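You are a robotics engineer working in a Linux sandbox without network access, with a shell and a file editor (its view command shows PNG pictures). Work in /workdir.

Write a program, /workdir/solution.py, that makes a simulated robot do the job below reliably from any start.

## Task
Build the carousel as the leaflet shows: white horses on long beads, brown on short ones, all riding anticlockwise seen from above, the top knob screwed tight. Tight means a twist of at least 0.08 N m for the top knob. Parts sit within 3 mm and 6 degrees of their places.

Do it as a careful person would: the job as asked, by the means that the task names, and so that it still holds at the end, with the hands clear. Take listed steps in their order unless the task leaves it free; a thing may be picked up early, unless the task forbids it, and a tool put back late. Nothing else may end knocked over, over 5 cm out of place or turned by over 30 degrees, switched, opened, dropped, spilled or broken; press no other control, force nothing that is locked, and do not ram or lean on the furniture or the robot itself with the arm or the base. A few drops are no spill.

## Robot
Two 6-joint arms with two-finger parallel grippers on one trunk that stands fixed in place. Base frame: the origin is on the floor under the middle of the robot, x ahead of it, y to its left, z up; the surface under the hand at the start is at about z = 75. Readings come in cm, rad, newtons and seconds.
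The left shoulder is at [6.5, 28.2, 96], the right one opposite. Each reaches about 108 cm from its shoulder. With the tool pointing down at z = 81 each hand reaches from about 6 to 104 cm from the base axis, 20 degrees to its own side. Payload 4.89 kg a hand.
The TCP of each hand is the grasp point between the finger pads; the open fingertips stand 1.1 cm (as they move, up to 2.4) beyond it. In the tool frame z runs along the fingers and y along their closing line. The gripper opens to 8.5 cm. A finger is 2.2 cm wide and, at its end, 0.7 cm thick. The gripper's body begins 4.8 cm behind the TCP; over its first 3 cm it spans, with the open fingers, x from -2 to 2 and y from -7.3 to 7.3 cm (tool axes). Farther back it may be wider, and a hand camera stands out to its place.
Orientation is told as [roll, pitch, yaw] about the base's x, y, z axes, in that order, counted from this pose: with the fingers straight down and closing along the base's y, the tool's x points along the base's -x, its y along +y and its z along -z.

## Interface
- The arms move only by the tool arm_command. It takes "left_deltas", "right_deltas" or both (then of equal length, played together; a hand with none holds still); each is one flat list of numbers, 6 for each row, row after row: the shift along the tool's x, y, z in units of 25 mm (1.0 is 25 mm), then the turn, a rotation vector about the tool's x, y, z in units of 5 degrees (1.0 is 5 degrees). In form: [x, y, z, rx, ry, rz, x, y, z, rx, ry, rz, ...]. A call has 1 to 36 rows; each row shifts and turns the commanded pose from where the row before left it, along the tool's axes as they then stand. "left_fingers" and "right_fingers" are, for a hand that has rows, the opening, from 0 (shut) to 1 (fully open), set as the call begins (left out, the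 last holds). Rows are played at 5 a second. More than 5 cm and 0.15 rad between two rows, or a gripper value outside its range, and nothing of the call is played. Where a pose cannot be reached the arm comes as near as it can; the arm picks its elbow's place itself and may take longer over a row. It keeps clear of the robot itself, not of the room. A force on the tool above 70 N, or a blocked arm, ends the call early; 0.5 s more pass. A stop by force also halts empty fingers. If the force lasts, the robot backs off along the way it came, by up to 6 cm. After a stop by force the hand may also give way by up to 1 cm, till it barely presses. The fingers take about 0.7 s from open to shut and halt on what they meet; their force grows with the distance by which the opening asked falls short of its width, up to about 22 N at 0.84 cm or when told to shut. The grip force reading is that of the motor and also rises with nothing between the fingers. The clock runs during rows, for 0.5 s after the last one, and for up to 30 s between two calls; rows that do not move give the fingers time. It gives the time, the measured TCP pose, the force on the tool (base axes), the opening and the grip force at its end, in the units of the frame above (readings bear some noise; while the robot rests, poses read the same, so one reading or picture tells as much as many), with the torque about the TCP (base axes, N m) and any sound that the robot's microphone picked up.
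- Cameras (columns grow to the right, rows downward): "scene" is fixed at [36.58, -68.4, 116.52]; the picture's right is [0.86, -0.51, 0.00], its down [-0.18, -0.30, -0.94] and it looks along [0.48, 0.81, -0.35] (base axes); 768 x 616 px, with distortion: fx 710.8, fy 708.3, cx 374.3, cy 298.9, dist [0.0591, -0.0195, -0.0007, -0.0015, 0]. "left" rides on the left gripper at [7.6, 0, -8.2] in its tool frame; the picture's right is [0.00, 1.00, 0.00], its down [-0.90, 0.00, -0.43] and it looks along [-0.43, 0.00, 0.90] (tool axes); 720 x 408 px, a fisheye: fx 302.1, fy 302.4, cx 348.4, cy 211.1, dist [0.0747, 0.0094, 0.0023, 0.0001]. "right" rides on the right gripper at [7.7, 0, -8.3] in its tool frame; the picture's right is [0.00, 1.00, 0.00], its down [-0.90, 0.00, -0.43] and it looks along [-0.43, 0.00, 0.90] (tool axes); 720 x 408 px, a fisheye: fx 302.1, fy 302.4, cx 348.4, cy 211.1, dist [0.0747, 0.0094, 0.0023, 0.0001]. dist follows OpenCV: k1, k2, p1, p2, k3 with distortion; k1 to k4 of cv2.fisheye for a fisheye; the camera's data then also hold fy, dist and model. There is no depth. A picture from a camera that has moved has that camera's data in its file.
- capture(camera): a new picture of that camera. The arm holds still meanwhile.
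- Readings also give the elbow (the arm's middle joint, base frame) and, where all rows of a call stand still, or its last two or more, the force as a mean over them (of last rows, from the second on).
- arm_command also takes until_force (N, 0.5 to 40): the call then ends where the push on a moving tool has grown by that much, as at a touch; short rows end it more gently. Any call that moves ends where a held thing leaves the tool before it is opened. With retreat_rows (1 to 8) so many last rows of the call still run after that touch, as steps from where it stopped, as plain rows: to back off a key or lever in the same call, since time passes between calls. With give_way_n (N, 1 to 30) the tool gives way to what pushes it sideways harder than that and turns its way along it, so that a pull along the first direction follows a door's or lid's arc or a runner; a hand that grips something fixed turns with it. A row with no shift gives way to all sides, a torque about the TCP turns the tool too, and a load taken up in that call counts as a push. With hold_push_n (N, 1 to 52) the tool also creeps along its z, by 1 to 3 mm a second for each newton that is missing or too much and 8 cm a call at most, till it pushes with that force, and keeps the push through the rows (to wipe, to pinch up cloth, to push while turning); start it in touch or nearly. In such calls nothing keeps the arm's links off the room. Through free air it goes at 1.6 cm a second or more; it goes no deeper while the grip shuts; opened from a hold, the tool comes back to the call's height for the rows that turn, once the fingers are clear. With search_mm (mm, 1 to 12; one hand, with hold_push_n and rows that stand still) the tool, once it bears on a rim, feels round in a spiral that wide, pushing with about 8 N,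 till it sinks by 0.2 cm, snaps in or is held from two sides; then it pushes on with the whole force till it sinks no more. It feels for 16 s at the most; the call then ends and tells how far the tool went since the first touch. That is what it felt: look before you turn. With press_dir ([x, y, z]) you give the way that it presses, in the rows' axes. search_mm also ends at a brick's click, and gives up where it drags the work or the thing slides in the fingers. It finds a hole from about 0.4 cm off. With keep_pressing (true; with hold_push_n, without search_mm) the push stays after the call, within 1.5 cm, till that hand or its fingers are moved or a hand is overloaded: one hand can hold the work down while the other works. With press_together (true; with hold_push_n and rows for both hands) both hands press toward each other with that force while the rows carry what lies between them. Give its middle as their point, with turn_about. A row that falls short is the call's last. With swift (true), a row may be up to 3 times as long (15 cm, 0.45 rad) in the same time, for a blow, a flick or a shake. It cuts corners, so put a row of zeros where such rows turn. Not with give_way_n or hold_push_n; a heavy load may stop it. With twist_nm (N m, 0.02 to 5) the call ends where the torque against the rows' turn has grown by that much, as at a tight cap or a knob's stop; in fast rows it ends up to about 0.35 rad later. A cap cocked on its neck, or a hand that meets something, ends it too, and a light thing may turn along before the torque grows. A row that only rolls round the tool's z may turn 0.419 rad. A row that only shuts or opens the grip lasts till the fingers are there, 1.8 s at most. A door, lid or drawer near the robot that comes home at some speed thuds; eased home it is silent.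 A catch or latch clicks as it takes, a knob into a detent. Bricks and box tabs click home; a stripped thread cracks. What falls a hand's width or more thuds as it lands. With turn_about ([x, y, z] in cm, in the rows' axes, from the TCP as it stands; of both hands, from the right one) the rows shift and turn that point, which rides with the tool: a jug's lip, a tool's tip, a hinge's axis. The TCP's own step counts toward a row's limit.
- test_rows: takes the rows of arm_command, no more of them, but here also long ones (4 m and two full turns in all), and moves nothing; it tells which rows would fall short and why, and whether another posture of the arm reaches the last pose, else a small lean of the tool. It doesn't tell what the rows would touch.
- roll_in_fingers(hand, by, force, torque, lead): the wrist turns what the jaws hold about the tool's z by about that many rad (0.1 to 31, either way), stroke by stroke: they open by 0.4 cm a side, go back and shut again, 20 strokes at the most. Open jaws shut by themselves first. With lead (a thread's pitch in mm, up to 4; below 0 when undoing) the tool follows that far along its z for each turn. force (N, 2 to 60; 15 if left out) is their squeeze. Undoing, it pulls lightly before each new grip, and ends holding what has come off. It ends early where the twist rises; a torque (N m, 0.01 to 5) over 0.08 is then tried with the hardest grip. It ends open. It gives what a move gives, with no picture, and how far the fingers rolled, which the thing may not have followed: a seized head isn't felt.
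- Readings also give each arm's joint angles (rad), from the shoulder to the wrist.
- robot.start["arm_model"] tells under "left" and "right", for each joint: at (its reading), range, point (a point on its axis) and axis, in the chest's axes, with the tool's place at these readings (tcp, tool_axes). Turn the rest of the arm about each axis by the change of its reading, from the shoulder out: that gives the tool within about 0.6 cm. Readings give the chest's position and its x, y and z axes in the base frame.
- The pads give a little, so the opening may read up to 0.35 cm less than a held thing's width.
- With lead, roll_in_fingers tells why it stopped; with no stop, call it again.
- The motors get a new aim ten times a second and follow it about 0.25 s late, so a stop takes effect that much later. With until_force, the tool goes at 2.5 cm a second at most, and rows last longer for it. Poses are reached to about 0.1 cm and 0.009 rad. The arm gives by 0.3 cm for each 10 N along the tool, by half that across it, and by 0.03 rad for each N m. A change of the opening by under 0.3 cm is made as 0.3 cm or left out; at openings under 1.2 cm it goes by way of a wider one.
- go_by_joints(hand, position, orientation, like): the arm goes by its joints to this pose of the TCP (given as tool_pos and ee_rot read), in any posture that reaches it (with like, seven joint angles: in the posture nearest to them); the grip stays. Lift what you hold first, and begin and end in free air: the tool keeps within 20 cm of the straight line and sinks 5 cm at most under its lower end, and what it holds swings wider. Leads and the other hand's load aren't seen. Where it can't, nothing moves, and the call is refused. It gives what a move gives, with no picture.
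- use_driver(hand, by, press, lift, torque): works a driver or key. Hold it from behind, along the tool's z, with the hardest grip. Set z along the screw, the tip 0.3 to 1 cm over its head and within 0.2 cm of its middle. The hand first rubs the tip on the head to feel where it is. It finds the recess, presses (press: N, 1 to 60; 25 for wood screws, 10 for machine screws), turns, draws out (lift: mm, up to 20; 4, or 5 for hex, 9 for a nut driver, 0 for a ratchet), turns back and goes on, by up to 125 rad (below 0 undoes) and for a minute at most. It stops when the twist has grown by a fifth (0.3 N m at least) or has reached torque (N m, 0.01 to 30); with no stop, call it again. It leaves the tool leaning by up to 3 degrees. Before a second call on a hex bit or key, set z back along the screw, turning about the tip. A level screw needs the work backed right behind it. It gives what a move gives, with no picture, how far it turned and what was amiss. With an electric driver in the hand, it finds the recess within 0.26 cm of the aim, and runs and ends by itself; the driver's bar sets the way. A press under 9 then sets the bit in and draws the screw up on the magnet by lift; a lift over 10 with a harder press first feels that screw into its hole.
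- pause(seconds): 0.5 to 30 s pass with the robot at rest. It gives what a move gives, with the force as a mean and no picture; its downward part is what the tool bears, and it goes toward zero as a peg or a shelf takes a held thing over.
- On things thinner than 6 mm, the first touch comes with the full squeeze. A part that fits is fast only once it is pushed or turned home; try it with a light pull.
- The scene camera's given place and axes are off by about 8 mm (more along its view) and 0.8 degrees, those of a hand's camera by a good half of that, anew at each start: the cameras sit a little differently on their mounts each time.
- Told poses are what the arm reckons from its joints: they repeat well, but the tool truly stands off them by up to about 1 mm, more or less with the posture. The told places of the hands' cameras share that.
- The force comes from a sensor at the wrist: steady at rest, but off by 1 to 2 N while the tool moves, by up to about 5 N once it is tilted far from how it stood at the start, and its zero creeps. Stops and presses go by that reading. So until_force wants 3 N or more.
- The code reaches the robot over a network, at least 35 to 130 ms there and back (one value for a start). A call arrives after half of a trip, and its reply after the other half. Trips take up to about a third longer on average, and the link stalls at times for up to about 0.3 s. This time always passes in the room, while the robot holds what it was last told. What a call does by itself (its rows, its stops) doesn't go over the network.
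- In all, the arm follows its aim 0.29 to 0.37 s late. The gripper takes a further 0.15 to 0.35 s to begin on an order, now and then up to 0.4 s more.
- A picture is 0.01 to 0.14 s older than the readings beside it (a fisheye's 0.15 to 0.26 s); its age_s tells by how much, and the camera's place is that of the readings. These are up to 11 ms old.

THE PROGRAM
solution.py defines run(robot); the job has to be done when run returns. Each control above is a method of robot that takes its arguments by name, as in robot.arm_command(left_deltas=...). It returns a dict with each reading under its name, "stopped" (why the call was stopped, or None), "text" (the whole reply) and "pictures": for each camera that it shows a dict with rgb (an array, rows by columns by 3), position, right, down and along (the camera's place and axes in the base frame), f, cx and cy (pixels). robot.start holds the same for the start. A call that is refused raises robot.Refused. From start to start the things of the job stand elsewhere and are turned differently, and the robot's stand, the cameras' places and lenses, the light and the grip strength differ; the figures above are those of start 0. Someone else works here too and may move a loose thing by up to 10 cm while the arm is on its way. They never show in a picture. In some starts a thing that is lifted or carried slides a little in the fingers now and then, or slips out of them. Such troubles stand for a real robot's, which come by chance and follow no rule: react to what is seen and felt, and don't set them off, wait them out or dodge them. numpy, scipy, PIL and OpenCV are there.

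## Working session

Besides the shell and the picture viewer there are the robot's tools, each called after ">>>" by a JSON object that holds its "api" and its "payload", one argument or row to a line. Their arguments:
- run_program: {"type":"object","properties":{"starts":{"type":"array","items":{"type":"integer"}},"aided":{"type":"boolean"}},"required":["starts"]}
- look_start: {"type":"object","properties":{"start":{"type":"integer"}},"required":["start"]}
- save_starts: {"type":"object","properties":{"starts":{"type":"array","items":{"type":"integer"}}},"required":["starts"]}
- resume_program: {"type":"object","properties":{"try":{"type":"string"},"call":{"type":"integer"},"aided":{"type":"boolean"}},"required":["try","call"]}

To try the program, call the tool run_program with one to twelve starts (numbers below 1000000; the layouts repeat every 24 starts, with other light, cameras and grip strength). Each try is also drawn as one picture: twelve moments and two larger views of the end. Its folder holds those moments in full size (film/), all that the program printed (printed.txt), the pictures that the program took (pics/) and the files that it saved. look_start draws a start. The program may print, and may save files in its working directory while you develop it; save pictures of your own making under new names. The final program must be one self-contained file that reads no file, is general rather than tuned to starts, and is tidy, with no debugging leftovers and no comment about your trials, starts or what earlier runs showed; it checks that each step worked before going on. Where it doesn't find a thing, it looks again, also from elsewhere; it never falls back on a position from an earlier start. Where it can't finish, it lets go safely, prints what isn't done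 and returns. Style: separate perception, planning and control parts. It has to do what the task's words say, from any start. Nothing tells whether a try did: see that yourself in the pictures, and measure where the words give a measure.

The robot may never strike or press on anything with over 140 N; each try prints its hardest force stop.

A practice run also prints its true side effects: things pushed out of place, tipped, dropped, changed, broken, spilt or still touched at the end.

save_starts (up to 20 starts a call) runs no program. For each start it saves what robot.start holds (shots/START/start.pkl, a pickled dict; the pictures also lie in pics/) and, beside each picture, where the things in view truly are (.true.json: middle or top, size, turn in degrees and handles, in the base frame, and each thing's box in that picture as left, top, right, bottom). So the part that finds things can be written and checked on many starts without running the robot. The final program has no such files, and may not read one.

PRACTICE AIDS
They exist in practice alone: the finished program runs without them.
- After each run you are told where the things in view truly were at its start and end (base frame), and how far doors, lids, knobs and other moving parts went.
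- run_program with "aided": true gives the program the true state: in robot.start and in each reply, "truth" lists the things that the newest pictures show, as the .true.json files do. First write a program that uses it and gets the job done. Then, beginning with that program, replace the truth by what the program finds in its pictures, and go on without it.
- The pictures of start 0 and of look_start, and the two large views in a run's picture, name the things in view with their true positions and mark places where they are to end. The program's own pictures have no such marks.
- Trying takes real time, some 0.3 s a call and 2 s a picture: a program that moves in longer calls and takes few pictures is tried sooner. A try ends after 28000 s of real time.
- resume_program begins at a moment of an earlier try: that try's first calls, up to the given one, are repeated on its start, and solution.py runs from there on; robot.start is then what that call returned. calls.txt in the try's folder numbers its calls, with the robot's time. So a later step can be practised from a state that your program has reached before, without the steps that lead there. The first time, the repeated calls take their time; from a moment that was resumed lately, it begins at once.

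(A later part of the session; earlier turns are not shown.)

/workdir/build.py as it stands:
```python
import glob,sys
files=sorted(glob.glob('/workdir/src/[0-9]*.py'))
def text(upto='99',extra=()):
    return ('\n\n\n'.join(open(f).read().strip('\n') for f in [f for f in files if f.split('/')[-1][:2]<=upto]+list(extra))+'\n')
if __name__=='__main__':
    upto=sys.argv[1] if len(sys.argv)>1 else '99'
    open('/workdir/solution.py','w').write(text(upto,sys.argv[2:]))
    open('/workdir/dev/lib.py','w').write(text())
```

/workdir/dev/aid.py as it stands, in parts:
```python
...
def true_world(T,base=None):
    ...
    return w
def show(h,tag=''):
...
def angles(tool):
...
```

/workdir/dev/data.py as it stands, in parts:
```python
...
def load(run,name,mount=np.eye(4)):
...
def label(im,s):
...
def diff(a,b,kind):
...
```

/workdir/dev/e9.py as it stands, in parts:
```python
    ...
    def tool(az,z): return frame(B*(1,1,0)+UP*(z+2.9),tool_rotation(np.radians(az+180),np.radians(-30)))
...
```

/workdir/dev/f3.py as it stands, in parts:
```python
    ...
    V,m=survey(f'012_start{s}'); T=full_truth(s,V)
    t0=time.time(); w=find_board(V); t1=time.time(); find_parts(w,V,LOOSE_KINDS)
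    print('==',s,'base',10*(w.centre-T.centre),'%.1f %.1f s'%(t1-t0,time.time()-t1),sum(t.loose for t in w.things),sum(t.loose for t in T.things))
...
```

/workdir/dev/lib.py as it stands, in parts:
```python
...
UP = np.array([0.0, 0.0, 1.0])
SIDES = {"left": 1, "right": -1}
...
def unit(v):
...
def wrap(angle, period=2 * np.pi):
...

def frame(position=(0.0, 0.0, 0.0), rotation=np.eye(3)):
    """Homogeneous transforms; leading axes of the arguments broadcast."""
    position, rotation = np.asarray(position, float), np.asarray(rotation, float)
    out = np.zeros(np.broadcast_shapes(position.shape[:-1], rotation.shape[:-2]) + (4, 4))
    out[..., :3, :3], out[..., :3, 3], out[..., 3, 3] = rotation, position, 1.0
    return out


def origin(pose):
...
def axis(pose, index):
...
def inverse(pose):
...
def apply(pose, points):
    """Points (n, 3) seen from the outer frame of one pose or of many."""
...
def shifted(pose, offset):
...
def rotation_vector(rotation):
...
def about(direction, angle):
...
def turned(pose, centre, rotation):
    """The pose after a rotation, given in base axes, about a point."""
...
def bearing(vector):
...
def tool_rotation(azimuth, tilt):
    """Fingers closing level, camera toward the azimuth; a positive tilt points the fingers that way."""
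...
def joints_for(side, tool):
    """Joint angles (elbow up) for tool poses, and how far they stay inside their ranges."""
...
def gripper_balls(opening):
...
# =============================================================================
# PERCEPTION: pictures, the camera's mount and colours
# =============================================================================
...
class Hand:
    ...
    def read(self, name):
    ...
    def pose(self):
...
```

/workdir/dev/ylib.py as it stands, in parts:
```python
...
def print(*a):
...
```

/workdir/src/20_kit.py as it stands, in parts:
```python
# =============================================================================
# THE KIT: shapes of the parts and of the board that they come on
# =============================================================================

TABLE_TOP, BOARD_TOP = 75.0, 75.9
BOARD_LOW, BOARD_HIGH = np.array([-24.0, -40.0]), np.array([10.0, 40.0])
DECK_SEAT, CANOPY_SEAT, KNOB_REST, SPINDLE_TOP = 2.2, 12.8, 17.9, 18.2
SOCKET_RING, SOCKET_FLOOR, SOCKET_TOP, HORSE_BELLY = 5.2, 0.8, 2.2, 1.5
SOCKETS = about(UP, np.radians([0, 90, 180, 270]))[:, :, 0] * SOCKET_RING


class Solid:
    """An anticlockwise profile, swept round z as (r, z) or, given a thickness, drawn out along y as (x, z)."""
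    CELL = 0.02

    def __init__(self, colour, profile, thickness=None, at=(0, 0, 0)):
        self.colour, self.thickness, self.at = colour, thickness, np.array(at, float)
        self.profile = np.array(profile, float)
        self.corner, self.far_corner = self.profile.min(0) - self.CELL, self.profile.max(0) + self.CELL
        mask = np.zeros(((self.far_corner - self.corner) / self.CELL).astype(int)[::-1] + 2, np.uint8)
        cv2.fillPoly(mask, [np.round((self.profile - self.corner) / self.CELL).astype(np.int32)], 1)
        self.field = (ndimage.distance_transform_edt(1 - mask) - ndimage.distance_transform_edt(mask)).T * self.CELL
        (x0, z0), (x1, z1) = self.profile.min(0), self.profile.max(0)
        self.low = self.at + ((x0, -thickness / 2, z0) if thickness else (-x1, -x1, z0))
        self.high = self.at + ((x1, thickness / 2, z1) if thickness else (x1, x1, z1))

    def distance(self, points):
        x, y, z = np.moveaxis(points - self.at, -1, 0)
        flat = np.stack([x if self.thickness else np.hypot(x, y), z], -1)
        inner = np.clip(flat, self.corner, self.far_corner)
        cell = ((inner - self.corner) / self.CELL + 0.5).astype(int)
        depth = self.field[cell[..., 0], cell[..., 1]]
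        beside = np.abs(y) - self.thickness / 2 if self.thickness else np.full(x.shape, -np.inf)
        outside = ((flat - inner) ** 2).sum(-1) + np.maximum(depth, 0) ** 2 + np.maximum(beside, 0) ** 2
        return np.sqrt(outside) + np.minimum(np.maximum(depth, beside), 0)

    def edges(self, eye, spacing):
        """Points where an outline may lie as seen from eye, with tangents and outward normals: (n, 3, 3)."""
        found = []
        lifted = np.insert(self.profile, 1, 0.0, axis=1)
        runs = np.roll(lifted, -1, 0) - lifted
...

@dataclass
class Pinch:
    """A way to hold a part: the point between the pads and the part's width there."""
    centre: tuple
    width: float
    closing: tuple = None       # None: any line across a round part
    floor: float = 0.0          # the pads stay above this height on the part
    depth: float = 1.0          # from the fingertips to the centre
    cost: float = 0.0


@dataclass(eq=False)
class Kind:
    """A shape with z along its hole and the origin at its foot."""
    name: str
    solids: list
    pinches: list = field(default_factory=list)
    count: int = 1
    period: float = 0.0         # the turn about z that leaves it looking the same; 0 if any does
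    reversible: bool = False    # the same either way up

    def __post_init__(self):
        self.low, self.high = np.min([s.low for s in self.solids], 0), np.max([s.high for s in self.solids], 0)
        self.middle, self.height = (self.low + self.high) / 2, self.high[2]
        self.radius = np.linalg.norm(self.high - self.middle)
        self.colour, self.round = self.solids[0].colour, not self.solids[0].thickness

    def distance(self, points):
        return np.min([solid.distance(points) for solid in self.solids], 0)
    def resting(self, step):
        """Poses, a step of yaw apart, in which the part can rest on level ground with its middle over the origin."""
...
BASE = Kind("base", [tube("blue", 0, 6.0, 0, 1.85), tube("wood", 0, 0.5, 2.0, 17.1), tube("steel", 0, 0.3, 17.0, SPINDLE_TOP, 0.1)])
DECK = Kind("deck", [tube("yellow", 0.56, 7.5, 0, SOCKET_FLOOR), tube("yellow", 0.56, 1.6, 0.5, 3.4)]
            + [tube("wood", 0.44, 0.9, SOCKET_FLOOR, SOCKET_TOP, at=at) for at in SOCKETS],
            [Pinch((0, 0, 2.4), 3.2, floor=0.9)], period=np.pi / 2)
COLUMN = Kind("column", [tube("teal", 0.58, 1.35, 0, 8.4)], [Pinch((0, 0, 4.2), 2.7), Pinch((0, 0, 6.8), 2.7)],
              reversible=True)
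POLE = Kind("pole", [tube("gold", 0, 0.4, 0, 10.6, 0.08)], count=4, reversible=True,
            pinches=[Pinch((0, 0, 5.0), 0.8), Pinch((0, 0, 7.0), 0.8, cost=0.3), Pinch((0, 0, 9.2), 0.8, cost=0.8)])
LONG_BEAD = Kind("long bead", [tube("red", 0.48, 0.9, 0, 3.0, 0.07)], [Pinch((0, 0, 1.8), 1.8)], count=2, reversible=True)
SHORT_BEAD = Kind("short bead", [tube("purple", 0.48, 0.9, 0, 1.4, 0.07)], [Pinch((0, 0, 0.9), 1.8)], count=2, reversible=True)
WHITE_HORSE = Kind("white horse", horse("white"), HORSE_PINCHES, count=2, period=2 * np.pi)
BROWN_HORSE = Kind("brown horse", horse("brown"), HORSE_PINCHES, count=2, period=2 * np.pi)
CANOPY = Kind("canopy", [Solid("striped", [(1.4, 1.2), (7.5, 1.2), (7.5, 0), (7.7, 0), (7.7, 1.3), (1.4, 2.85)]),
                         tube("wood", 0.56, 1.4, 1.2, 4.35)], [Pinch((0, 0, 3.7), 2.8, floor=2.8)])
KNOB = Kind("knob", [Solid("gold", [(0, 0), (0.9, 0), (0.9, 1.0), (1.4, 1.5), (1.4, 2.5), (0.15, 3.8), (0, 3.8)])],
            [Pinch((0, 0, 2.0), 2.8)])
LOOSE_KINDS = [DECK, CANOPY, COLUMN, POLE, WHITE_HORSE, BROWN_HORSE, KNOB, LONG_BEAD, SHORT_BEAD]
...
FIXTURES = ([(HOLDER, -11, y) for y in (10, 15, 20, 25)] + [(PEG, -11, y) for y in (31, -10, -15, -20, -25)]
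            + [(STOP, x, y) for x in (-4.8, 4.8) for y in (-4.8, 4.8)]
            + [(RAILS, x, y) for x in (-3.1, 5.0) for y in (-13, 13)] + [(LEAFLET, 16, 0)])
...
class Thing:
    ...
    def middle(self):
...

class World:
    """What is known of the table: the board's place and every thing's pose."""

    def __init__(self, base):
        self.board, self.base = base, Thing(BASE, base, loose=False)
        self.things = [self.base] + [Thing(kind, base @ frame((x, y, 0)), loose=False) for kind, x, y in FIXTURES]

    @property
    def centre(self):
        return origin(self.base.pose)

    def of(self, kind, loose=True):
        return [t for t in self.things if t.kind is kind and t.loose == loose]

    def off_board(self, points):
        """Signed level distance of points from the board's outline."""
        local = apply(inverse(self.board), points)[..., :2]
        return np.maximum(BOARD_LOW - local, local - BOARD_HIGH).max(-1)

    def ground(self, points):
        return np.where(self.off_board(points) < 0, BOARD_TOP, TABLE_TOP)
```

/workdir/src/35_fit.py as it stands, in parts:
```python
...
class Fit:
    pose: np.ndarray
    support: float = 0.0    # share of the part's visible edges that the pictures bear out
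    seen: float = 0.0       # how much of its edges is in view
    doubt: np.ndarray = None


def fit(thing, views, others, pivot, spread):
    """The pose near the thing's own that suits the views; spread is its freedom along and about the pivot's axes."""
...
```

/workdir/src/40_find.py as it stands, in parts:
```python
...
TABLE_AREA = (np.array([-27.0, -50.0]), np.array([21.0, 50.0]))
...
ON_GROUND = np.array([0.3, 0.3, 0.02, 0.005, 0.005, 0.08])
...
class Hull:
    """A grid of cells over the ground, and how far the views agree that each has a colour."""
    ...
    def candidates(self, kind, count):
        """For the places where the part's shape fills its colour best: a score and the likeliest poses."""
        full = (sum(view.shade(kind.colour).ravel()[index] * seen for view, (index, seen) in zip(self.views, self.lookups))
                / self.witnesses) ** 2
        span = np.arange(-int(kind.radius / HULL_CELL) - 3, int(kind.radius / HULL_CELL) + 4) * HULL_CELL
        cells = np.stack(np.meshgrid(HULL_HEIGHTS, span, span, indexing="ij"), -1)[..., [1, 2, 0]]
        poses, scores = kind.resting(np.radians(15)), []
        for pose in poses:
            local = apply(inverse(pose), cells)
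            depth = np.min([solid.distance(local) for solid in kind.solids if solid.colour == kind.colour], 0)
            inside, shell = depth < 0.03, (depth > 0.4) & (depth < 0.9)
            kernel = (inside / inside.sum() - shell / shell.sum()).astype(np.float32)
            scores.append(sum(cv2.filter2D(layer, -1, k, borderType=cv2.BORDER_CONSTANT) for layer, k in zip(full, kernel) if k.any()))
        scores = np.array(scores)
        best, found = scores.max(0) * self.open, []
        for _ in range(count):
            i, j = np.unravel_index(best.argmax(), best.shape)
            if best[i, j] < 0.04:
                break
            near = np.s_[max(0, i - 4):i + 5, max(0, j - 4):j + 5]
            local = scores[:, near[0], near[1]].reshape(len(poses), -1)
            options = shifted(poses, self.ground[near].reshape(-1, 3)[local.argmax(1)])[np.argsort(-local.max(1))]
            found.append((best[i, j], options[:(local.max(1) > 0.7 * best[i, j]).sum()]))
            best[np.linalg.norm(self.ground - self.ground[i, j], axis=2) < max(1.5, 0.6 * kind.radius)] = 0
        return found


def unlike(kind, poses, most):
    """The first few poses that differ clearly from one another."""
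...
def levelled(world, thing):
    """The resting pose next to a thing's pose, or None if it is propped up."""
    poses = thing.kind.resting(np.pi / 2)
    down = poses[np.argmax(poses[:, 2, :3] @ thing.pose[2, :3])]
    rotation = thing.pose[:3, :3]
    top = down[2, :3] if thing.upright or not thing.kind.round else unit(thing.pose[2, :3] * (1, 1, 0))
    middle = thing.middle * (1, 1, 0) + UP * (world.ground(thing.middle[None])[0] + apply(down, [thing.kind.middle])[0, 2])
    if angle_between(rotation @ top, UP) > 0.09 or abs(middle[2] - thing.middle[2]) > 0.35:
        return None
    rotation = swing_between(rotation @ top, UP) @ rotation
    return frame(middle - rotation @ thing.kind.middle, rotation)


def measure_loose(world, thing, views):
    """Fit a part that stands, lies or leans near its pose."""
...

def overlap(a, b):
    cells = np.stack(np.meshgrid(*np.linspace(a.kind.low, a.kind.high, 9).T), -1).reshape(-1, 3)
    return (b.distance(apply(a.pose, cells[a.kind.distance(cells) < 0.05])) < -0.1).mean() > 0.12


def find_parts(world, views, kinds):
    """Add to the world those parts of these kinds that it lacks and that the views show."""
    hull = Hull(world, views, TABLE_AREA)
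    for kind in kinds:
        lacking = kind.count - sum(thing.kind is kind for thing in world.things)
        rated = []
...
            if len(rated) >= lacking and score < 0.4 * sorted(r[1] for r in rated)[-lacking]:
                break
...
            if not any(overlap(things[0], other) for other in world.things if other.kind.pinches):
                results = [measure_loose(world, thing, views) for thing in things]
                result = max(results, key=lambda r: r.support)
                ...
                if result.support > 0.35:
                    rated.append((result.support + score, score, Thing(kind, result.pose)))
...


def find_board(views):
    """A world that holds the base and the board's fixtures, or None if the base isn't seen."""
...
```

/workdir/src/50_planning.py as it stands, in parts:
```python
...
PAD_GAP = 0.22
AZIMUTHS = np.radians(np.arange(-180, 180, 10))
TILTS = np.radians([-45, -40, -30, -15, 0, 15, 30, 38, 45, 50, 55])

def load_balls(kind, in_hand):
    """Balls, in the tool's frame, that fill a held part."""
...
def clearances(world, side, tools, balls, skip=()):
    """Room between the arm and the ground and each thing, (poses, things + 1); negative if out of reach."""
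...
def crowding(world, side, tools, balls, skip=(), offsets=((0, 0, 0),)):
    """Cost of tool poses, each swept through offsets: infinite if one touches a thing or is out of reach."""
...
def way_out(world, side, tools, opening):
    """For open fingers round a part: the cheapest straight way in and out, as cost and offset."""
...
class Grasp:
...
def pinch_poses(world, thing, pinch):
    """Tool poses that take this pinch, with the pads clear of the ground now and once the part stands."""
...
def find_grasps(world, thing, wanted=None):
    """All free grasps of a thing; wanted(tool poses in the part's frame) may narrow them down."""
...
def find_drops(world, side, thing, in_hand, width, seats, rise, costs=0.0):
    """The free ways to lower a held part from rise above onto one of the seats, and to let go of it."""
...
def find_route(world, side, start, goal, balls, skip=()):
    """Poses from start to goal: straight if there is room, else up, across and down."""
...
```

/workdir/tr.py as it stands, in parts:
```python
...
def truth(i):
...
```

```bash
cd /workdir && python - <<'E'
s=open('src/20_kit.py').read()
s=s.replace('''DECK_SEAT, CANOPY_SEAT, KNOB_REST, SPINDLE_TOP = 2.2, 12.8, 17.9, 18.2
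SOCKET_RING, SOCKET_FLOOR, SOCKET_TOP, HORSE_BELLY = 5.2, 0.8, 2.2, 1.5
SOCKETS = about(UP, np.radians([0, 90, 180, 270]))[:, :, 0] * SOCKET_RING
''','''SPINDLE_TOP, SOCKET_FLOOR, SOCKET_TOP = 18.2, 0.8, 2.2
SOCKETS = frame(rotation=about(UP, np.radians([0, 90, 180, 270]))) @ frame((5.2, 0, 0))
''')
s=s.replace("at=at) for at in SOCKETS]","at=at) for at in origin(SOCKETS)]")
s=s.replace("[(1.4, 1.2), (7.5, 1.2), (7.5, 0), (7.7, 0), (7.7, 1.3), (1.4, 2.85)]","[(1.4, 0), (7.7, 0), (7.7, 1.33), (1.4, 2.85)]")
s=s.replace('''

@dataclass(eq=False)
class Thing:''','''

@dataclass
class Mating:
    """How a part goes on. Heights are above the base's foot."""
    seat: float             # of the part's foot when it is home
    entry: float            # where it meets the spindle, a socket or a pole
    mouth: float = 0.0      # the lower end of its hole, above its own foot
    lead: float = 0.7       # how far it goes in before it is surely guided
    tilts: tuple = (25, 62)  # of the tool, in degrees: the camera sees down the hole and the hand clears the shaft


MATINGS = {
    DECK: Mating(2.2, SPINDLE_TOP, lead=1.8, tilts=(48, 62)),
    COLUMN: Mating(5.6, SPINDLE_TOP, lead=1.8, tilts=(28, 62)),
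    POLE: Mating(3.0, 4.4, tilts=(14, 62)),
    LONG_BEAD: Mating(4.4, 13.6, tilts=(36, 62)),
    SHORT_BEAD: Mating(4.4, 13.6, tilts=(36, 62)),
    WHITE_HORSE: Mating(5.9, 13.6, mouth=1.5, tilts=(36, 62)),
    BROWN_HORSE: Mating(4.3, 13.6, mouth=1.5, tilts=(36, 62)),
    CANOPY: Mating(12.8, SPINDLE_TOP, mouth=1.2, lead=1.8),
    KNOB: Mating(17.9, SPINDLE_TOP, lead=0.15),
}
STACKS = [(POLE, LONG_BEAD, WHITE_HORSE), (POLE, SHORT_BEAD, BROWN_HORSE)] * 2


@dataclass(eq=False)
class Thing:''')
s=s[:s.index('class World')]+'''class World:
    """What is known of the table: the board's place, every thing's pose and how far the carousel is built."""

    def __init__(self, base):
        self.board, self.base = base, Thing(BASE, base, loose=False)
        self.things = [self.base] + [Thing(kind, base @ frame((x, y, 0)), loose=False) for kind, x, y in FIXTURES]
        self.carousel, self.stacks = [self.base], [[] for _ in SOCKETS]

    @property
    def centre(self):
        return origin(self.base.pose)

    @property
    def deck(self):
        return self.of(DECK, loose=False)[0]

    def of(self, kind, loose=True):
        return [t for t in self.things if t.kind is kind and t.loose == loose]

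    def socket(self, index):
        """A socket's place at the height of the base's foot, with x pointing outward."""
        return shifted(self.deck.pose @ SOCKETS[index], UP * (BOARD_TOP - self.deck.pose[2, 3]))

    def seat(self, kind, socket=None):
        """The pose of a part that is home; at a socket it faces anticlockwise."""
        foot = self.base.pose if socket is None else self.socket(socket)
        return foot @ frame(MATINGS[kind].seat * UP, about(UP, np.pi / 2))

    def mount(self, thing, socket):
        thing.loose = False
        self.carousel.append(thing)
        if socket is not None:
            self.stacks[socket].append(thing)

    def move_carousel(self, shift=(0, 0, 0), turn=0.0):
        for thing in self.carousel:
            thing.pose = turned(thing.pose, self.centre, about(UP, turn))
        for thing in self.carousel:
            thing.pose = shifted(thing.pose, np.multiply(shift, (1, 1, 0)))

    def off_board(self, points):
        """Signed level distance of points from the board's outline."""
        local = apply(inverse(self.board), points)[..., :2]
        return np.maximum(BOARD_LOW - local, local - BOARD_HIGH).max(-1)

    def ground(self, points):
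        return np.where(self.off_board(points) < 0, BOARD_TOP, TABLE_TOP)
'''
open('src/20_kit.py','w').write(s)

s=open('src/40_find.py').read()
s=s.replace("> 0.09 or abs","> 0.04 + 0.2 / thing.kind.radius or abs")
s=s.replace('''            found.append((best[i, j], options[:(local.max(1) > 0.7 * best[i, j]).sum()]))
''','''            likely = options[:(local.max(1) > 0.7 * best[i, j]).sum()]
            standing = options[options[:, 2, 2] > 0.9][:1]
            found.append((best[i, j], np.concatenate([standing, likely]) if kind.radius < 2.5 else likely))
''')
s=s[:s.index('def find_parts')]+'''def best_fit(fits, good):
    """The best of some fits, which are only worked out until a good one turns up."""
    best = None
    for result in fits:
        best = result if best is None or result.support > best.support + 0.02 else best
        if best.support > good:
            break
    return best


def find_parts(world, views):
    """Replace what the world knows of the loose parts by what the views show."""
    world.things = [thing for thing in world.things if not thing.loose]
    hull = Hull(world, views, TABLE_AREA)
    for kind in LOOSE_KINDS:
        lacking, doubtful = kind.count - len(world.of(kind, loose=False)), []
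        for score, poses in hull.candidates(kind, kind.count + 4) if lacking else ():
            things = [Thing(kind, pose) for pose in unlike(kind, poses, 6 if kind is DECK else 4)]
            if len(world.of(kind)) < lacking and not is_taken(world, things[0]):
                result = best_fit((measure_loose(world, thing, views) for thing in things), good=0.7)
                thing, trust = Thing(kind, result.pose), result.support * min(1.0, result.seen / 100)
                log("   cand", kind.name, round(float(score), 2), round(float(result.support), 2), result.seen, thing.middle, round(float(thing.pose[2, 2]), 2))  # DEV
                if trust > 0.62 and not is_taken(world, thing):
                    world.things.append(thing)
                elif trust > 0.38:
                    doubtful.append((trust + score, thing))
        for _, thing in sorted(doubtful, key=lambda entry: -entry[0]):
            if len(world.of(kind)) < lacking and not is_taken(world, thing):
                world.things.append(thing)


'''+s[s.index('def find_board'):]
s=s.replace('''def overlap(a, b):
    cells = np.stack(np.meshgrid(*np.linspace(a.kind.low, a.kind.high, 9).T), -1).reshape(-1, 3)
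    return (b.distance(apply(a.pose, cells[a.kind.distance(cells) < 0.05])) < -0.1).mean() > 0.12
''','''def is_taken(world, thing):
    """Whether other things already fill a good share of this one's place."""
    cells = np.stack(np.meshgrid(*np.linspace(thing.kind.low, thing.kind.high, 9).T), -1).reshape(-1, 3)
    cells = apply(thing.pose, cells[thing.kind.distance(cells) < 0.05])
    return (np.min([other.distance(cells) for other in world.things], 0) < -0.1).mean() > 0.12
''')
open('src/40_find.py','w').write(s)

open('src/45_close.py','w').write('''# =============================================================================
# PERCEPTION: close looks with the working hand's camera
# =============================================================================

TRUSTED = 0.33


def examine(world, thing, view):
    """A loose part's pose from close by, or None if it isn't where it was."""
    others = [other for other in world.things if other is not thing]
    poses = [thing.pose]
    if thing.kind is SHORT_BEAD:
        foot = thing.middle * (1, 1, 0) + UP * world.ground(thing.middle[None])[0]
        poses = unlike(thing.kind, [thing.pose, *shifted(thing.kind.resting(np.pi / 4), foot)], 5)
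    spread = ON_GROUND * (1, 1, 1, 1, 1, max(1.0, 5 / thing.kind.radius) if not thing.upright else 1)
    result = best_fit((fit(Thing(thing.kind, pose), [view], others, frame(thing.middle), spread) for pose in poses), good=0.7)
    log("   examine", thing.kind.name, result, Thing(thing.kind, result.pose).middle - thing.middle)  # DEV
    return result.pose if result.support > TRUSTED + 0.07 else None


def strayed(world, view, near):
    """The loose parts round a point that are in plain view but no longer at their places."""
    gone = []
    for thing in world.things:
        if thing.loose and 0.1 < np.linalg.norm(thing.middle - near) < 18 + thing.kind.radius:
            result = fit(thing, [view], world.things, frame(thing.middle), ON_GROUND)
            log("   near", thing.kind.name, result) if result.support < 0.45 else None  # DEV
            if result.seen > 25 and result.support < 0.22:
                gone.append(thing)
    return gone


def measure_held(view, kind, pinch, in_hand):
    """A held part's pose in the tool's frame, or None if it isn't in the fingers."""
    thing = Thing(kind, view.tool @ in_hand)
    pivot = frame(apply(thing.pose, [pinch.centre])[0], view.tool[:3, :3])
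    turn = np.clip(0.008 * kind.radius, 0.012, 0.035)
    steady = np.array([0.15, 0.08 if kind.round else 0.2, 0.15, turn, turn, turn])
    result = fit(thing, [view], [], pivot, steady)
    log("   held", kind.name, result, origin(inverse(thing.pose) @ result.pose), np.degrees(rotation_vector((inverse(thing.pose) @ result.pose)[:3, :3])))  # DEV
    if result.support < 0.62:
        slid = [Thing(kind, shifted(turned(thing.pose, origin(pivot), about(axis(pivot, 1), swing)), -drop * UP))
                for drop in (0.2, 0.9) for swing in (0, -0.2, 0.2, -0.4, 0.4)]
        other = best_fit((fit(trial, [view], [], pivot, np.array([0.3, 0.1, 0.3, 0.04, 0.1, 0.04])) for trial in slid), good=0.75)
        log("   slid?", other, origin(inverse(thing.pose) @ other.pose), np.degrees(rotation_vector((inverse(thing.pose) @ other.pose)[:3, :3])))  # DEV
        result = other if other.support > result.support + 0.12 else result
    return inverse(view.tool) @ result.pose if result.support > TRUSTED - 0.08 else None


def measure_spindle(world, view):
    """The top of the spindle, or None. The world's carousel follows what is seen."""
    top = world.centre + SPINDLE_TOP * UP
    guide = (world.of(CANOPY, loose=False) or [world.base])[0]
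    result = fit(guide, [view], world.things, frame(top), np.array([0.2, 0.2, 0.03, 0.005, 0.005, 0]))
    log("   spindle", result, apply(result.pose @ inverse(guide.pose), [top])[0])  # DEV
    if result.support < TRUSTED:
        return None
    seen = apply(result.pose @ inverse(guide.pose), [top])[0]
    world.move_carousel(seen - top)
    return seen


def measure_deck(world, view, doubt=0.05):
    """The deck's pose, or None. The world's carousel follows what is seen."""
    deck = world.deck
    result = fit(deck, [view], world.things, deck.pose, np.array([0.2, 0.2, 0.04, 0.006, 0.006, doubt]))
    log("   deck", result, origin(result.pose), np.degrees(bearing(axis(inverse(deck.pose) @ result.pose, 0))))  # DEV
    if result.support < TRUSTED:
        return None
    world.move_carousel(origin(result.pose) - origin(deck.pose), bearing(axis(inverse(deck.pose) @ result.pose, 0)))
    return result.pose


def measure_pole(world, view, socket):
    """The top of a pole, which has some play in its socket, or None."""
    pole = Thing(POLE, world.seat(POLE, socket))
    others = [thing for thing in world.things if thing is not world.stacks[socket][0]]
    result = fit(pole, [view], others, frame(origin(pole.pose) + 0.7 * UP), np.array([0.04, 0.04, 0.02, 0.025, 0.025, 0]))
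    log("   pole", result, apply(result.pose, [POLE.height * UP])[0], "lean", result.pose[:2, 2] * 10)  # DEV
    return apply(result.pose, [POLE.height * UP])[0] if result.support > TRUSTED - 0.08 else None


def measure_entry(world, view, kind, socket):
    """The point where a part is to meet the spindle, its socket or its pole, or None."""
    if socket is None:
        return measure_spindle(world, view)
    deck = measure_deck(world, view)
    if kind is POLE:
        return None if deck is None else apply(deck @ SOCKETS[socket], [SOCKET_TOP * UP])[0]
    return measure_pole(world, view, socket)


def measure_seated(world, view, thing):
    """The fit of a part that should be home."""
    turn = 0.1 if thing.kind.period else 0.0
    result = fit(thing, [view], world.things, frame(thing.middle), np.array([0.15, 0.15, 0.12, 0.02, 0.02, turn]))
    log("   seated", thing.kind.name, result, origin(result.pose) - origin(thing.pose), np.degrees(rotation_vector(result.pose[:3, :3] @ thing.pose[:3, :3].T)))  # DEV
    return result
''')
s=open('src/35_fit.py').read()
s=s.replace('''    doubt: np.ndarray = None
''','''    doubt: np.ndarray = None  # DEV

    def __str__(self):  # DEV
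        return f"[sup {self.support:.2f} n {self.seen:.0f}]"  # DEV
''')
open('src/35_fit.py','w').write(s)
E
python build.py; cd dev; sed -i 's/find_parts(w,V,LOOSE_KINDS)/find_parts(w,V)/' f3.py; export OMP_NUM_THREADS=1 OPENBLAS_NUM_THREADS=1; (python f3.py 31,35,38,44 v > /tmp/o1 & python f3.py 46,25,43,42 v > /tmp/o2; wait; grep -v cand /tmp/o1 /tmp/o2 -h; cat /tmp/o1 /tmp/o2 | awk '/cand/{ if ($(NF-0)=="" ) ; print}' | grep -E " 0\.[0-5][0-9]? [0-9]+\.[05] " | head -40)
```

```text
== 31 base [0.99 1.16 0.  ] 0.7 10.5 s 16 16
 ded:1.4/y0 whh:1.4/y-0 brh:1.9/y0 whh:2.4/y-0/T90(90) brh:1.4/y0 pop:1.5 pop:1.7 pop:1.8 pop:2.2 coc:2.0 lob:1.5 lob:1.6 shb:1.7/T90(90) shb:2.1 cac:1.8 knk:1.5
== 35 base [ 0.45 -0.14  0.  ] 0.4 9.4 s 16 16
 ded:0.4/y0 whh:0.9/y0 brh:0.5/y0 whh:1.0/y-0 brh:1.1/y-0/T14(14) pop:0.3 pop:0.3 pop:0.4 pop:0.7 coc:0.6 lob:0.5 lob:0.5 shb:0.6 shb:0.6 cac:0.9 knk:1.1
== 38 base [-0.49 -0.1   0.  ] 0.4 11.3 s 16 16
 ded:0.8/y0 whh:0.6/y0 brh:0.5/y-0 whh:0.6/y-0 brh:1.6/y-0 pop:0.7 pop:0.7 pop:0.4 pop:1.0 coc:0.7 lob:1.3/T90(90) lob:0.4 shb:0.3 shb:0.3 cac:0.4 knk:0.2
== 44 base [-1.25  0.91  0.  ] 0.5 16.5 s 16 16
 ded:1.0/y0 whh:0.3/y0 brh:2.4/y0 whh:1.1/y-0 brh:1.2/y-0/T90(90) pop:2.4 pop:1.6 pop:1.1 pop:1.0 coc:0.8 lob:1.4 lob:1.1 shb:2.3/T90(90) shb:0.7 cac:1.1 knk:1.0
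== 46 base [ 0.88 -0.66  0.  ] 0.7 9.7 s 16 16
 ded:1.0/y-0 whh:1.0/y-0 brh:1.3/y-1/T90(90) whh:1.2/y0 brh:1.3/y0 pop:1.1 pop:1.1 pop:1.0 pop:1.1 coc:1.2 lob:1.4 lob:1.0 shb:1.2 shb:1.5 cac:1.6 knk:1.2
== 25 base [0.06 0.11 0.  ] 0.5 10.7 s 16 16
 ded:0.6/y-0 whh:0.2/y-0 brh:0.9/y0 whh:1.1/y0 brh:0.8/y0 pop:0.4 pop:0.7 pop:0.5 pop:0.7 coc:0.8 lob:0.6 lob:0.8 shb:0.5 shb:0.9 cac:1.0 knk:0.4/T90(90)
== 43 base [-0.84  0.49  0.  ] 0.5 9.6 s 16 16
 ded:0.8/y-0 whh:0.8/y0 brh:1.3/y0 whh:0.6/y0 brh:0.9/y0/T14(14) pop:0.7 pop:0.5 pop:0.4 pop:0.4 coc:0.7 lob:1.0 lob:0.9 shb:1.5 shb:0.8 cac:0.7 knk:1.2/T90(90)
== 42 base [-0.4  -1.56  0.  ] 0.4 9.2 s 16 16
 ded:2.3/y-0 whh:0.8/y-1 brh:1.8/y-0 whh:1.2/y-1 brh:1.1/y0 pop:2.2 pop:1.4 pop:1.6 pop:1.7 coc:1.4 lob:1.3 lob:1.3 shb:1.2 shb:1.1 cac:1.2 knk:1.5
   cand pole 0.4 0.2 236.5 [ 79.25 -25.78  81.2 ] 1.0
   cand canopy 0.15 0.56 688.5 [ 86.47 -22.9   78.09] 1.0
   cand canopy 0.06 0.03 593.0 [ 78.38 -20.88  78.07] 1.0
   cand canopy 0.05 0.04 631.0 [ 95.43 -24.92  77.12] 1.0
   cand canopy 0.05 0.03 638.5 [ 80.   -29.02  78.08] 1.0
   cand canopy 0.04 0.03 619.5 [ 89.28 -31.36  78.07] 1.0
   cand pole 0.34 0.19 222.5 [ 73.91 -25.82  81.2 ] 1.0
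   cand white horse 0.19 0.16 428.5 [94.91  3.46 77.63] 0.99
   cand white horse 0.17 0.15 443.5 [95.21  3.35 77.85] 0.99
   cand brown horse 0.24 0.21 410.0 [98.   15.47 77.97] 1.0
   cand brown horse 0.22 0.38 385.5 [68.7  -2.27 78.83] 0.99
   cand short bead 0.48 0.55 158.5 [66.31 -1.44 76.6 ] 1.0
```

```bash
cd /workdir && python - <<'E'
s=open('src/50_planning.py').read()
s=s.replace("TILTS = np.radians([-45, -40, -30, -15, 0, 15, 30, 38, 45, 50, 55])","TILTS = np.radians([-45, -38, -30, -15, 0, 15, 30, 38, 45, 50, 55, 60])")
s=s.replace("np.arange(-180, 180, 10)","np.arange(-180, 180, 12)")
open('src/50_planning.py','w').write(s)
open('src/55_steps.py','w').write('''# =============================================================================
# PLANNING: which part to take, how, and where to bring it
# =============================================================================

HOVER = 0.6
WORK_BEARINGS = np.radians([135, 155, 180, 205, 225])


@dataclass
class Plan:
    thing: Thing
    grasp: Grasp
    cost: float
    turn: float = 0.0       # of the deck, to be made first


def tilt_in(part_frame_tools):
    return np.degrees(np.arctan2(part_frame_tools[..., 2, 0], -part_frame_tools[..., 2, 2]))


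def fit_for_mating(kind):
    """A filter for the grasps from which a part can be put on directly."""
    low, high = MATINGS[kind].tilts

    def wanted(tools, pinch):
        from_outside = kind.round or (pinch.closing[0] == 1) & (tools[:, 1, 2] > 0)
        return (tilt_in(tools) > low) & (tilt_in(tools) < high) & from_outside
    return wanted


def both_ways_up(thing):
    """Gives a lying part that is the same either way up each of its two poses in turn."""
    yield thing.pose
    if thing.kind.reversible and not thing.upright:
        thing.pose = turned(thing.pose, thing.middle, about(UP, np.pi))
        yield thing.pose


def seats_for(world, kind, socket):
    """All poses that a part may have when it is home, and how far above them it has to come in."""
    spins = frame(rotation=about(UP, AZIMUTHS if kind.round else np.zeros(1)))
    return world.seat(kind, socket) @ spins, MATINGS[kind].entry - MATINGS[kind].seat + HOVER


def spare_places(world, thing):
    """Poses on free parts of the board where a part can be stood, and their costs."""
    spots = apply(world.board, np.stack(np.meshgrid(np.arange(-20.0, 8), np.arange(-36.0, 37), [0.0]), -1).reshape(-1, 3))
    room = np.min([other.distance(spots + lift * UP) for other in world.things if other is not thing for lift in (0.4, 2.5)], 0)
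    costs = (0.5 * np.maximum(0, 7.5 - room) + 0.03 * np.abs(spots[:, 1] - thing.middle[1])
             + 0.04 * np.maximum(0, np.abs(spots[:, 1]) - 18) + 0.03 * np.abs(spots[:, 0] - 72))
    costs[(room < thing.kind.high[0] + 0.8) | (np.linalg.norm(spots - world.centre, axis=1) < 9.5 + thing.kind.high[0])] = np.inf
    yaws = AZIMUTHS[::2]
    facing = np.zeros(len(yaws)) if thing.kind.round else 3 * np.maximum(0, np.abs(wrap(yaws + np.pi / 2)) - 0.75)
    seats, prices = [], []
    for _ in range(7):
        index = costs.argmin()
        seats += list(frame(spots[index], about(UP, yaws)))
        prices += list(costs[index] + facing)
        costs[np.linalg.norm(spots - spots[index], axis=1) < 6] = np.inf
    return np.array(seats), np.array(prices)


def joint_travel(side, a, b):
    return np.abs(joints_for(side, a)[0] - joints_for(side, b)[0]).max(-1)


def cheapest_pair(world, thing, grasps, seats, rise, prices=0.0):
    """The plan with the grasp that makes taking a part and setting it on one of the seats cheapest, or None."""
    best, drops = None, {}
    for grasp in grasps:
        if best and grasp.cost > best.cost - 0.3:
            break
        in_hand = inverse(grasp.tool) @ thing.pose
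        key = (grasp.side, id(grasp.pinch), *np.round(in_hand[:3, 2], 1)) if thing.kind.round else id(grasp)
        if key not in drops:
            drops[key] = find_drops(world, grasp.side, thing, in_hand, grasp.pinch.width, seats, rise, prices)
        for drop in drops[key]:
            cost = grasp.cost + drop.cost + 0.15 * joint_travel(grasp.side, grasp.tool, drop.tool)
            if best is None or cost < best.cost:
                best = Plan(thing, grasp, cost)
    return best


def turn_to_front(world, socket, heading):
    return wrap(heading - bearing(axis(world.socket(socket), 0)))


def plan_mating(world, kind, socket, shunned=()):
    """A plan that takes a part of this kind straight to its seat, after a turn of the deck if need be; or None."""
    turns = [0.0]
    if socket is not None and any(world.stacks):
        turns = [0.0] * int(abs(turn_to_front(world, socket, np.pi)) < 1.0) + list(turn_to_front(world, socket, WORK_BEARINGS))
    best = None
    for thing in sorted(world.of(kind), key=lambda t: (not t.upright, abs(t.middle[1] - world.centre[1]))):
        for pose in both_ways_up(thing):
            grasps = [g for g in find_grasps(world, thing, fit_for_mating(kind)) if not is_shunned(g, shunned)]
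            for turn in turns if grasps else ():
                price = 1.5 + 0.8 * abs(turn) if turn else 0.0
                if best and best.cost < grasps[0].cost + price + 0.5:
                    continue
                world.move_carousel(turn=turn)
                plan = cheapest_pair(world, thing, grasps, *seats_for(world, kind, socket), price)
                world.move_carousel(turn=-turn)
                if plan and (best is None or plan.cost < best.cost):
                    best, plan.turn, chosen = plan, turn, pose
        if best and best.cost < 5:
            break
    if best:
        best.thing.pose = chosen
    return best


def is_shunned(grasp, shunned):
    return any(np.abs(grasp.tool - tool).max() < 0.3 for tool in shunned)


def plan_staging(world, things, shunned=()):
    """A plan that stands one of these parts on a free place from where it is easy to take; or None."""
    best = None
    for thing in things:
        seats, prices = spare_places(world, thing)
        for pose in both_ways_up(thing):
            grasps = find_grasps(world, thing, lambda tools, pinch: (tilt_in(tools) > -47) & (tilt_in(tools) < 62))
            grasps = [grasp for grasp in grasps if not is_shunned(grasp, shunned)]
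            plan = cheapest_pair(world, thing, grasps, seats, 2.0, prices)
            if plan and (best is None or plan.cost < best.cost):
                best, chosen = plan, pose
    if best:
        best.thing.pose = chosen
    return best


def neighbours(world, things):
    """The small loose parts that stand round these things, nearest first."""
    gaps = {other: min(thing.distance(other.middle[None])[0] for thing in things) for other in world.things
            if other.loose and other not in things and other.kind not in (POLE, DECK, CANOPY)}
    return sorted((other for other in gaps if gaps[other] < 14), key=gaps.get)


def under_deck(world):
    """The loose parts that stand where the deck will turn."""
    ring = world.centre + 7.6 * about(UP, AZIMUTHS / 2 + np.array([[0], [np.pi]])).reshape(-1, 3, 3)[:, 0] + 2.4 * UP
    return [t for t in world.things if t.loose and t.kind is not DECK and t.distance(ring).min() < 0.3]


def plan_drag(world, angle):
    """A grasp of a pole's top and how much of the turn it can give the deck; or None."""
    pinch = POLE.pinches[-1]
    balls = gripper_balls(pinch.width + 1.5)
    for share in (1.0, 0.5, 0.34, 0.2):
        best = None
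        for pole, side in itertools.product([stack[0] for stack in world.stacks if stack], SIDES):
            tools = pinch_poses(world, pole, pinch)
            tools = tools[np.isin(np.round(tilt_in(tools)), (-30, 30, 45))]
            arcs = turned(tools[:, None], world.centre, about(UP, angle * share * np.linspace(0, 1, 9)))
            joints, slack = joints_for(side, shifted(arcs[:, :, None], np.array([0 * UP, 4 * UP])))
            arcs = arcs[(slack.min((1, 2)) > 0.04) & (np.abs(np.diff(joints, axis=1)).max((1, 2, 3)) < 0.8)]
            costs, ways = way_out(world, side, arcs[:, 0], pinch.width + 1.5)
            costs = costs + crowding(world, side, arcs.reshape(-1, 4, 4), balls, world.carousel).reshape(-1, 9).max(1, initial=0)
            if np.isfinite(costs).any() and (best is None or costs.min() < best.cost):
                index = costs.argmin()
                best = Grasp(side, pinch, arcs[index, 0], pinch.width + 1.5, ways[index], costs[index])
        if best:
            return best, angle * share
    return None


def standoffs(hover, kind):
    """Tool poses back from the hover, from where the camera sees past the held part to its entry."""
    back = -unit(axis(hover, 0) * (1, 1, 0))
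    reach = kind.high[1] + (3.6 if kind is POLE else 2.4)
    return [shifted(hover, back * reach + lift * UP) for lift in (0.4, 2.0, 4.5, 8.0)]


def knob_tool(world, azimuth, height):
    return frame(world.centre * (1, 1, 0) + height * UP, tool_rotation(azimuth + np.pi, np.radians(-30)))


def plan_strokes(world, height):
    """The arm with the widest easy swing round the knob, and the azimuths where a stroke begins and ends."""
    azimuths, options = np.radians(np.arange(80, -81, -5)), []
    for side in SIDES:
        tools = np.array([knob_tool(world, azimuth, height) for azimuth in azimuths])
        easy = joints_for(side, shifted(tools[:, None], np.array([0 * UP, 4 * UP])))[1].min(1) > 0.1
        runs, count = ndimage.label(easy)
        for run in range(1, count + 1):
            span = azimuths[runs == run]
            options.append((len(span), side, span[0], span[-1]))
    return max(options)[1:]
''')
E
python build.py; cat > dev/p1.py <<'E'
from data import *
def colours(w,s):
    import json
    return w
def sim(s):
    w=true_world(truth(s)); H=w.of(WHITE_HORSE)
    import json
    pics=pickle.load(open(f'/workdir/shots/{s}/start.pkl','rb'))['pictures']
    sc=[]
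    for t in H:
        p=pics['scene']; L=(apply(t.pose,[(1.7,0,3.2),(-1.6,0,2.8),(1,0,2.5)])-p['position'])@np.array([p['right'],p['down'],p['along']]).T
        u=(L[:,:2]/L[:,2:]*p['f']+(p['cx'],p['cy'])).astype(int); u=np.clip(u,0,(767,615)); sc.append(np.median(p['rgb'][u[:,1],u[:,0],2]))
    for i in np.argsort(sc)[:2]: H[i].kind=BROWN_HORSE
    for t in w.things:
        if t.loose and t.kind in(LONG_BEAD,SHORT_BEAD) and not t.upright:
            t.pose=turned(t.pose,t.middle,about(UP,np.pi/2)); t.pose=shifted(t.pose,UP*(75.9-t.middle[2]))
    return w
def move(w,plan,seats,rise,prices=0.):
    g=plan.grasp; th=plan.thing; ih=inverse(g.tool)@th.pose
    a=PARK[g.side]; r1=find_route(w,g.side,a,shifted(g.tool,g.way),gripper_balls(g.opening))
    D=find_drops(w,g.side,th,ih,g.pinch.width,seats,rise,prices); d=min(D,key=lambda d:d.cost+.15*joint_travel(g.side,g.tool,d.tool))
    balls=np.vstack([gripper_balls(g.pinch.width),load_balls(th.kind,ih)]); hov=shifted(d.tool,UP*rise)
    if np.ndim(prices)==0:
        so=[p for p in standoffs(hov,th.kind) if clearances(w,g.side,p[None],balls,[th]).min()>.15]
    else: so=[hov]
    r2=find_route(w,g.side,shifted(g.tool,UP*2.6),so[0],balls,[th]) if so else None
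    th.pose=d.part
    r3=find_route(w,g.side,shifted(d.tool,d.way),a,gripper_balls(d.opening))
    return '%s%s>%s %.1f'%(g.side[0],angles(g.tool),angles(d.tool),plan.cost)+('' if so else ' NOSTANDOFF')+''.join(' NOROUTE%d'%i for i,r in enumerate((r1,r2,r3)) if r is None)
PARK={s:frame((52,34*g,108),tool_rotation(-0.5*g,0.5)) for s,g in SIDES.items()}
def put(w,kind,socket,out):
    for k in range(6):
        plan=plan_mating(w,kind,socket)
        if plan: break
        plan=plan_staging(w,w.of(kind)) if kind not in(POLE,DECK,CANOPY) and k<3 else None; tag='STAGE'
        if plan is None:
            for n in neighbours(w,w.of(kind)):
                plan=plan_staging(w,[n]); tag='CLEAR'
                if plan: break
        if plan is None: out.append('FAIL '+kind.name); return False
        se,pr=spare_places(w,plan.thing); out.append(f'{tag} {plan.thing.kind.name} '+move(w,plan,se,2.,pr))
    else: out.append('LOOP '+kind.name); return False
    left=plan.turn
    while abs(left)>.05:
        r=plan_drag(w,left)
        if r is None: out.append('NODRAG'); return False
        out.append('drag%s %d'%(r[0].side[0],np.degrees(r[1]))); w.move_carousel(turn=r[1]); left-=r[1]
    out.append(kind.name[:2]+kind.name.split()[-1][0]+' '+move(w,plan,*seats_for(w,kind,socket))); w.mount(plan.thing,socket); return True
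def build(s):
    w=sim(s); out=['under:'+t.kind.name for t in under_deck(w)]; t0=time.time()
    ok=put(w,DECK,None,out) and put(w,COLUMN,None,out)
    for level in range(3):
        for i in range(4):
            if not ok: break
            k=min((k for k in range(4) if len(w.stacks[k])==level),key=lambda k:abs(turn_to_front(w,k,np.pi)))
            ok=put(w,STACKS[k][level],k,out)
    ok=ok and put(w,CANOPY,None,out) and put(w,KNOB,None,out)
    st=plan_strokes(w,96.7)
    print('==',s,'OK' if ok else 'BAD','%.0fs'%(time.time()-t0),st[0],np.degrees(st[1:]),' | '.join(o for o in out if len(sys.argv)>2 or any(c.isupper() for c in o) or 'under' in o or (o[0]!='d' or o[1]=='e') and float(o.split()[-1])>6.5),'drags',sum(o.startswith('drag') for o in out),flush=True)
if __name__=='__main__':
  for s in map(int,sys.argv[1].split(',')): build(s)
E
cd dev; export OMP_NUM_THREADS=1 OPENBLAS_NUM_THREADS=1; (python p1.py 0 v > /tmp/o1 2>&1 & python p1.py 22 v > /tmp/o2 2>&1; wait; cat /tmp/o1 /tmp/o2)
```

```text
== 0 OK 406s left [ 55. -80.] ded l(72, 50)>(10, 50) 3.2 | coc r(60, 30)>(41, 30) 2.0 | pop r(12, 30)>(0, 30) 1.9 | pop r(12, 30)>(-6, 30) 1.9 | dragl -80 | pop r(60, 30)>(45, 30) 4.6 | dragl -90 | pop l(24, 30)>(-3, 30) 4.7 | lob l(-24, 38)>(-39, 38) 3.9 | shb l(12, 38)>(-3, 38) 3.9 | dragl -90 | lob l(-24, 38)>(5, 38) 6.1 | dragl -90 | shb r(-12, 38)>(-2, 38) 6.6 | whh l(75, 50)>(-45, 50) 3.8 | brh l(29, 45)>(45, 45) 5.0 | STAGE brown horse l(-140, 0)>(120, 0) 2.3 | dragl 134 | brh l(30, 50)>(0, 50) 6.4 | STAGE white horse l(-96, 15)>(120, 15) 2.6 | dragl 90 | whh l(30, 50)>(0, 50) 5.9 | cac r(24, 30)>(42, 30) 2.6 | knk l(-60, 30)>(-42, 30) 2.1 drags 6
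== 22 BAD 267s right [ 80. -25.] ded l(-24, 50)>(-63, 50) 3.0 | coc l(-24, 30)>(-34, 30) 2.1 | pop r(12, 30)>(0, 30) 1.9 | pop r(48, 30)>(42, 30) 1.9 | dragr 81 | pop r(12, 30)>(3, 30) 4.5 | dragr 90 | pop l(12, 30)>(3, 30) 4.7 | shb r(12, 38)>(2, 38) 3.7 | lob r(-36, 38)>(-5, 38) 3.6 | dragr 90 | lob l(-60, 38)>(-33, 38) 6.2 | dragr 90 | shb l(-48, 45)>(-33, 45) 6.9 | brh l(67, 45)>(-45, 45) 4.3 | FAIL white horse drags 4
```

```bash
cd /workdir/dev && export OMP_NUM_THREADS=1 OPENBLAS_NUM_THREADS=1; cat > p2.py <<'E'
from p1 import *
import cProfile,pstats
w=sim(0); out=[]
print(len(gripper_balls(3)))
pr=cProfile.Profile(); pr.enable()
for k,s in ((DECK,None),(COLUMN,None),(POLE,0),(POLE,1)):
    t=time.time(); put(w,k,s,out); print(time.time()-t)
pr.disable(); pstats.Stats(pr).sort_stats('cumtime').print_stats(22)
E
python p2.py | cut -c1-130 | grep -v "^$"
```

```text
262
3.6258037090301514
22.349080801010132
36.05819654464722
35.71071457862854
         90998362 function calls in 97.743 seconds
   Ordered by: cumulative time
   List reduced from 225 to 22 due to restriction <22>
   ncalls  tottime  percall  cumtime  percall filename:lineno(function)
        4    0.002    0.000   97.744   24.436 /workdir/dev/p1.py:31(put)
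     3237    0.535    0.000   93.559    0.029 /workdir/dev/lib.py:1046(crowding)
    16361   14.673    0.001   92.932    0.006 /workdir/dev/lib.py:1020(clearances)
        4    0.001    0.000   92.793   23.198 /workdir/dev/lib.py:1281(plan_mating)
      628    0.095    0.000   90.652    0.144 /workdir/dev/lib.py:1061(way_out)
       97    0.022    0.000   87.463    0.902 /workdir/dev/lib.py:1137(find_drops)
        4    0.018    0.005   85.468   21.367 /workdir/dev/lib.py:1260(cheapest_pair)
   550278    0.566    0.000   57.569    0.000 /workdir/dev/lib.py:403(distance)
   550282    1.364    0.000   47.693    0.000 /workdir/dev/lib.py:318(distance)
  1053610   19.193    0.000   43.091    0.000 /workdir/dev/lib.py:235(distance)
        4    0.005    0.001    7.319    1.830 /workdir/dev/lib.py:1108(find_grasps)
  1132056    4.810    0.000    6.881    0.000 /workdir/dev/lib.py:58(apply)
   567184    2.100    0.000    6.680    0.000 /workdir/dev/lib.py:53(inverse)
    32078    1.947    0.000    5.751    0.000 /workdir/dev/lib.py:110(joints_for)
        4    0.001    0.000    4.949    1.237 /workdir/dev/p1.py:18(move)
   590840    1.648    0.000    4.034    0.000 /workdir/dev/lib.py:37(frame)
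  1994476    3.925    0.000    3.925    0.000 {method 'reduce' of 'numpy.ufunc' objects}
```

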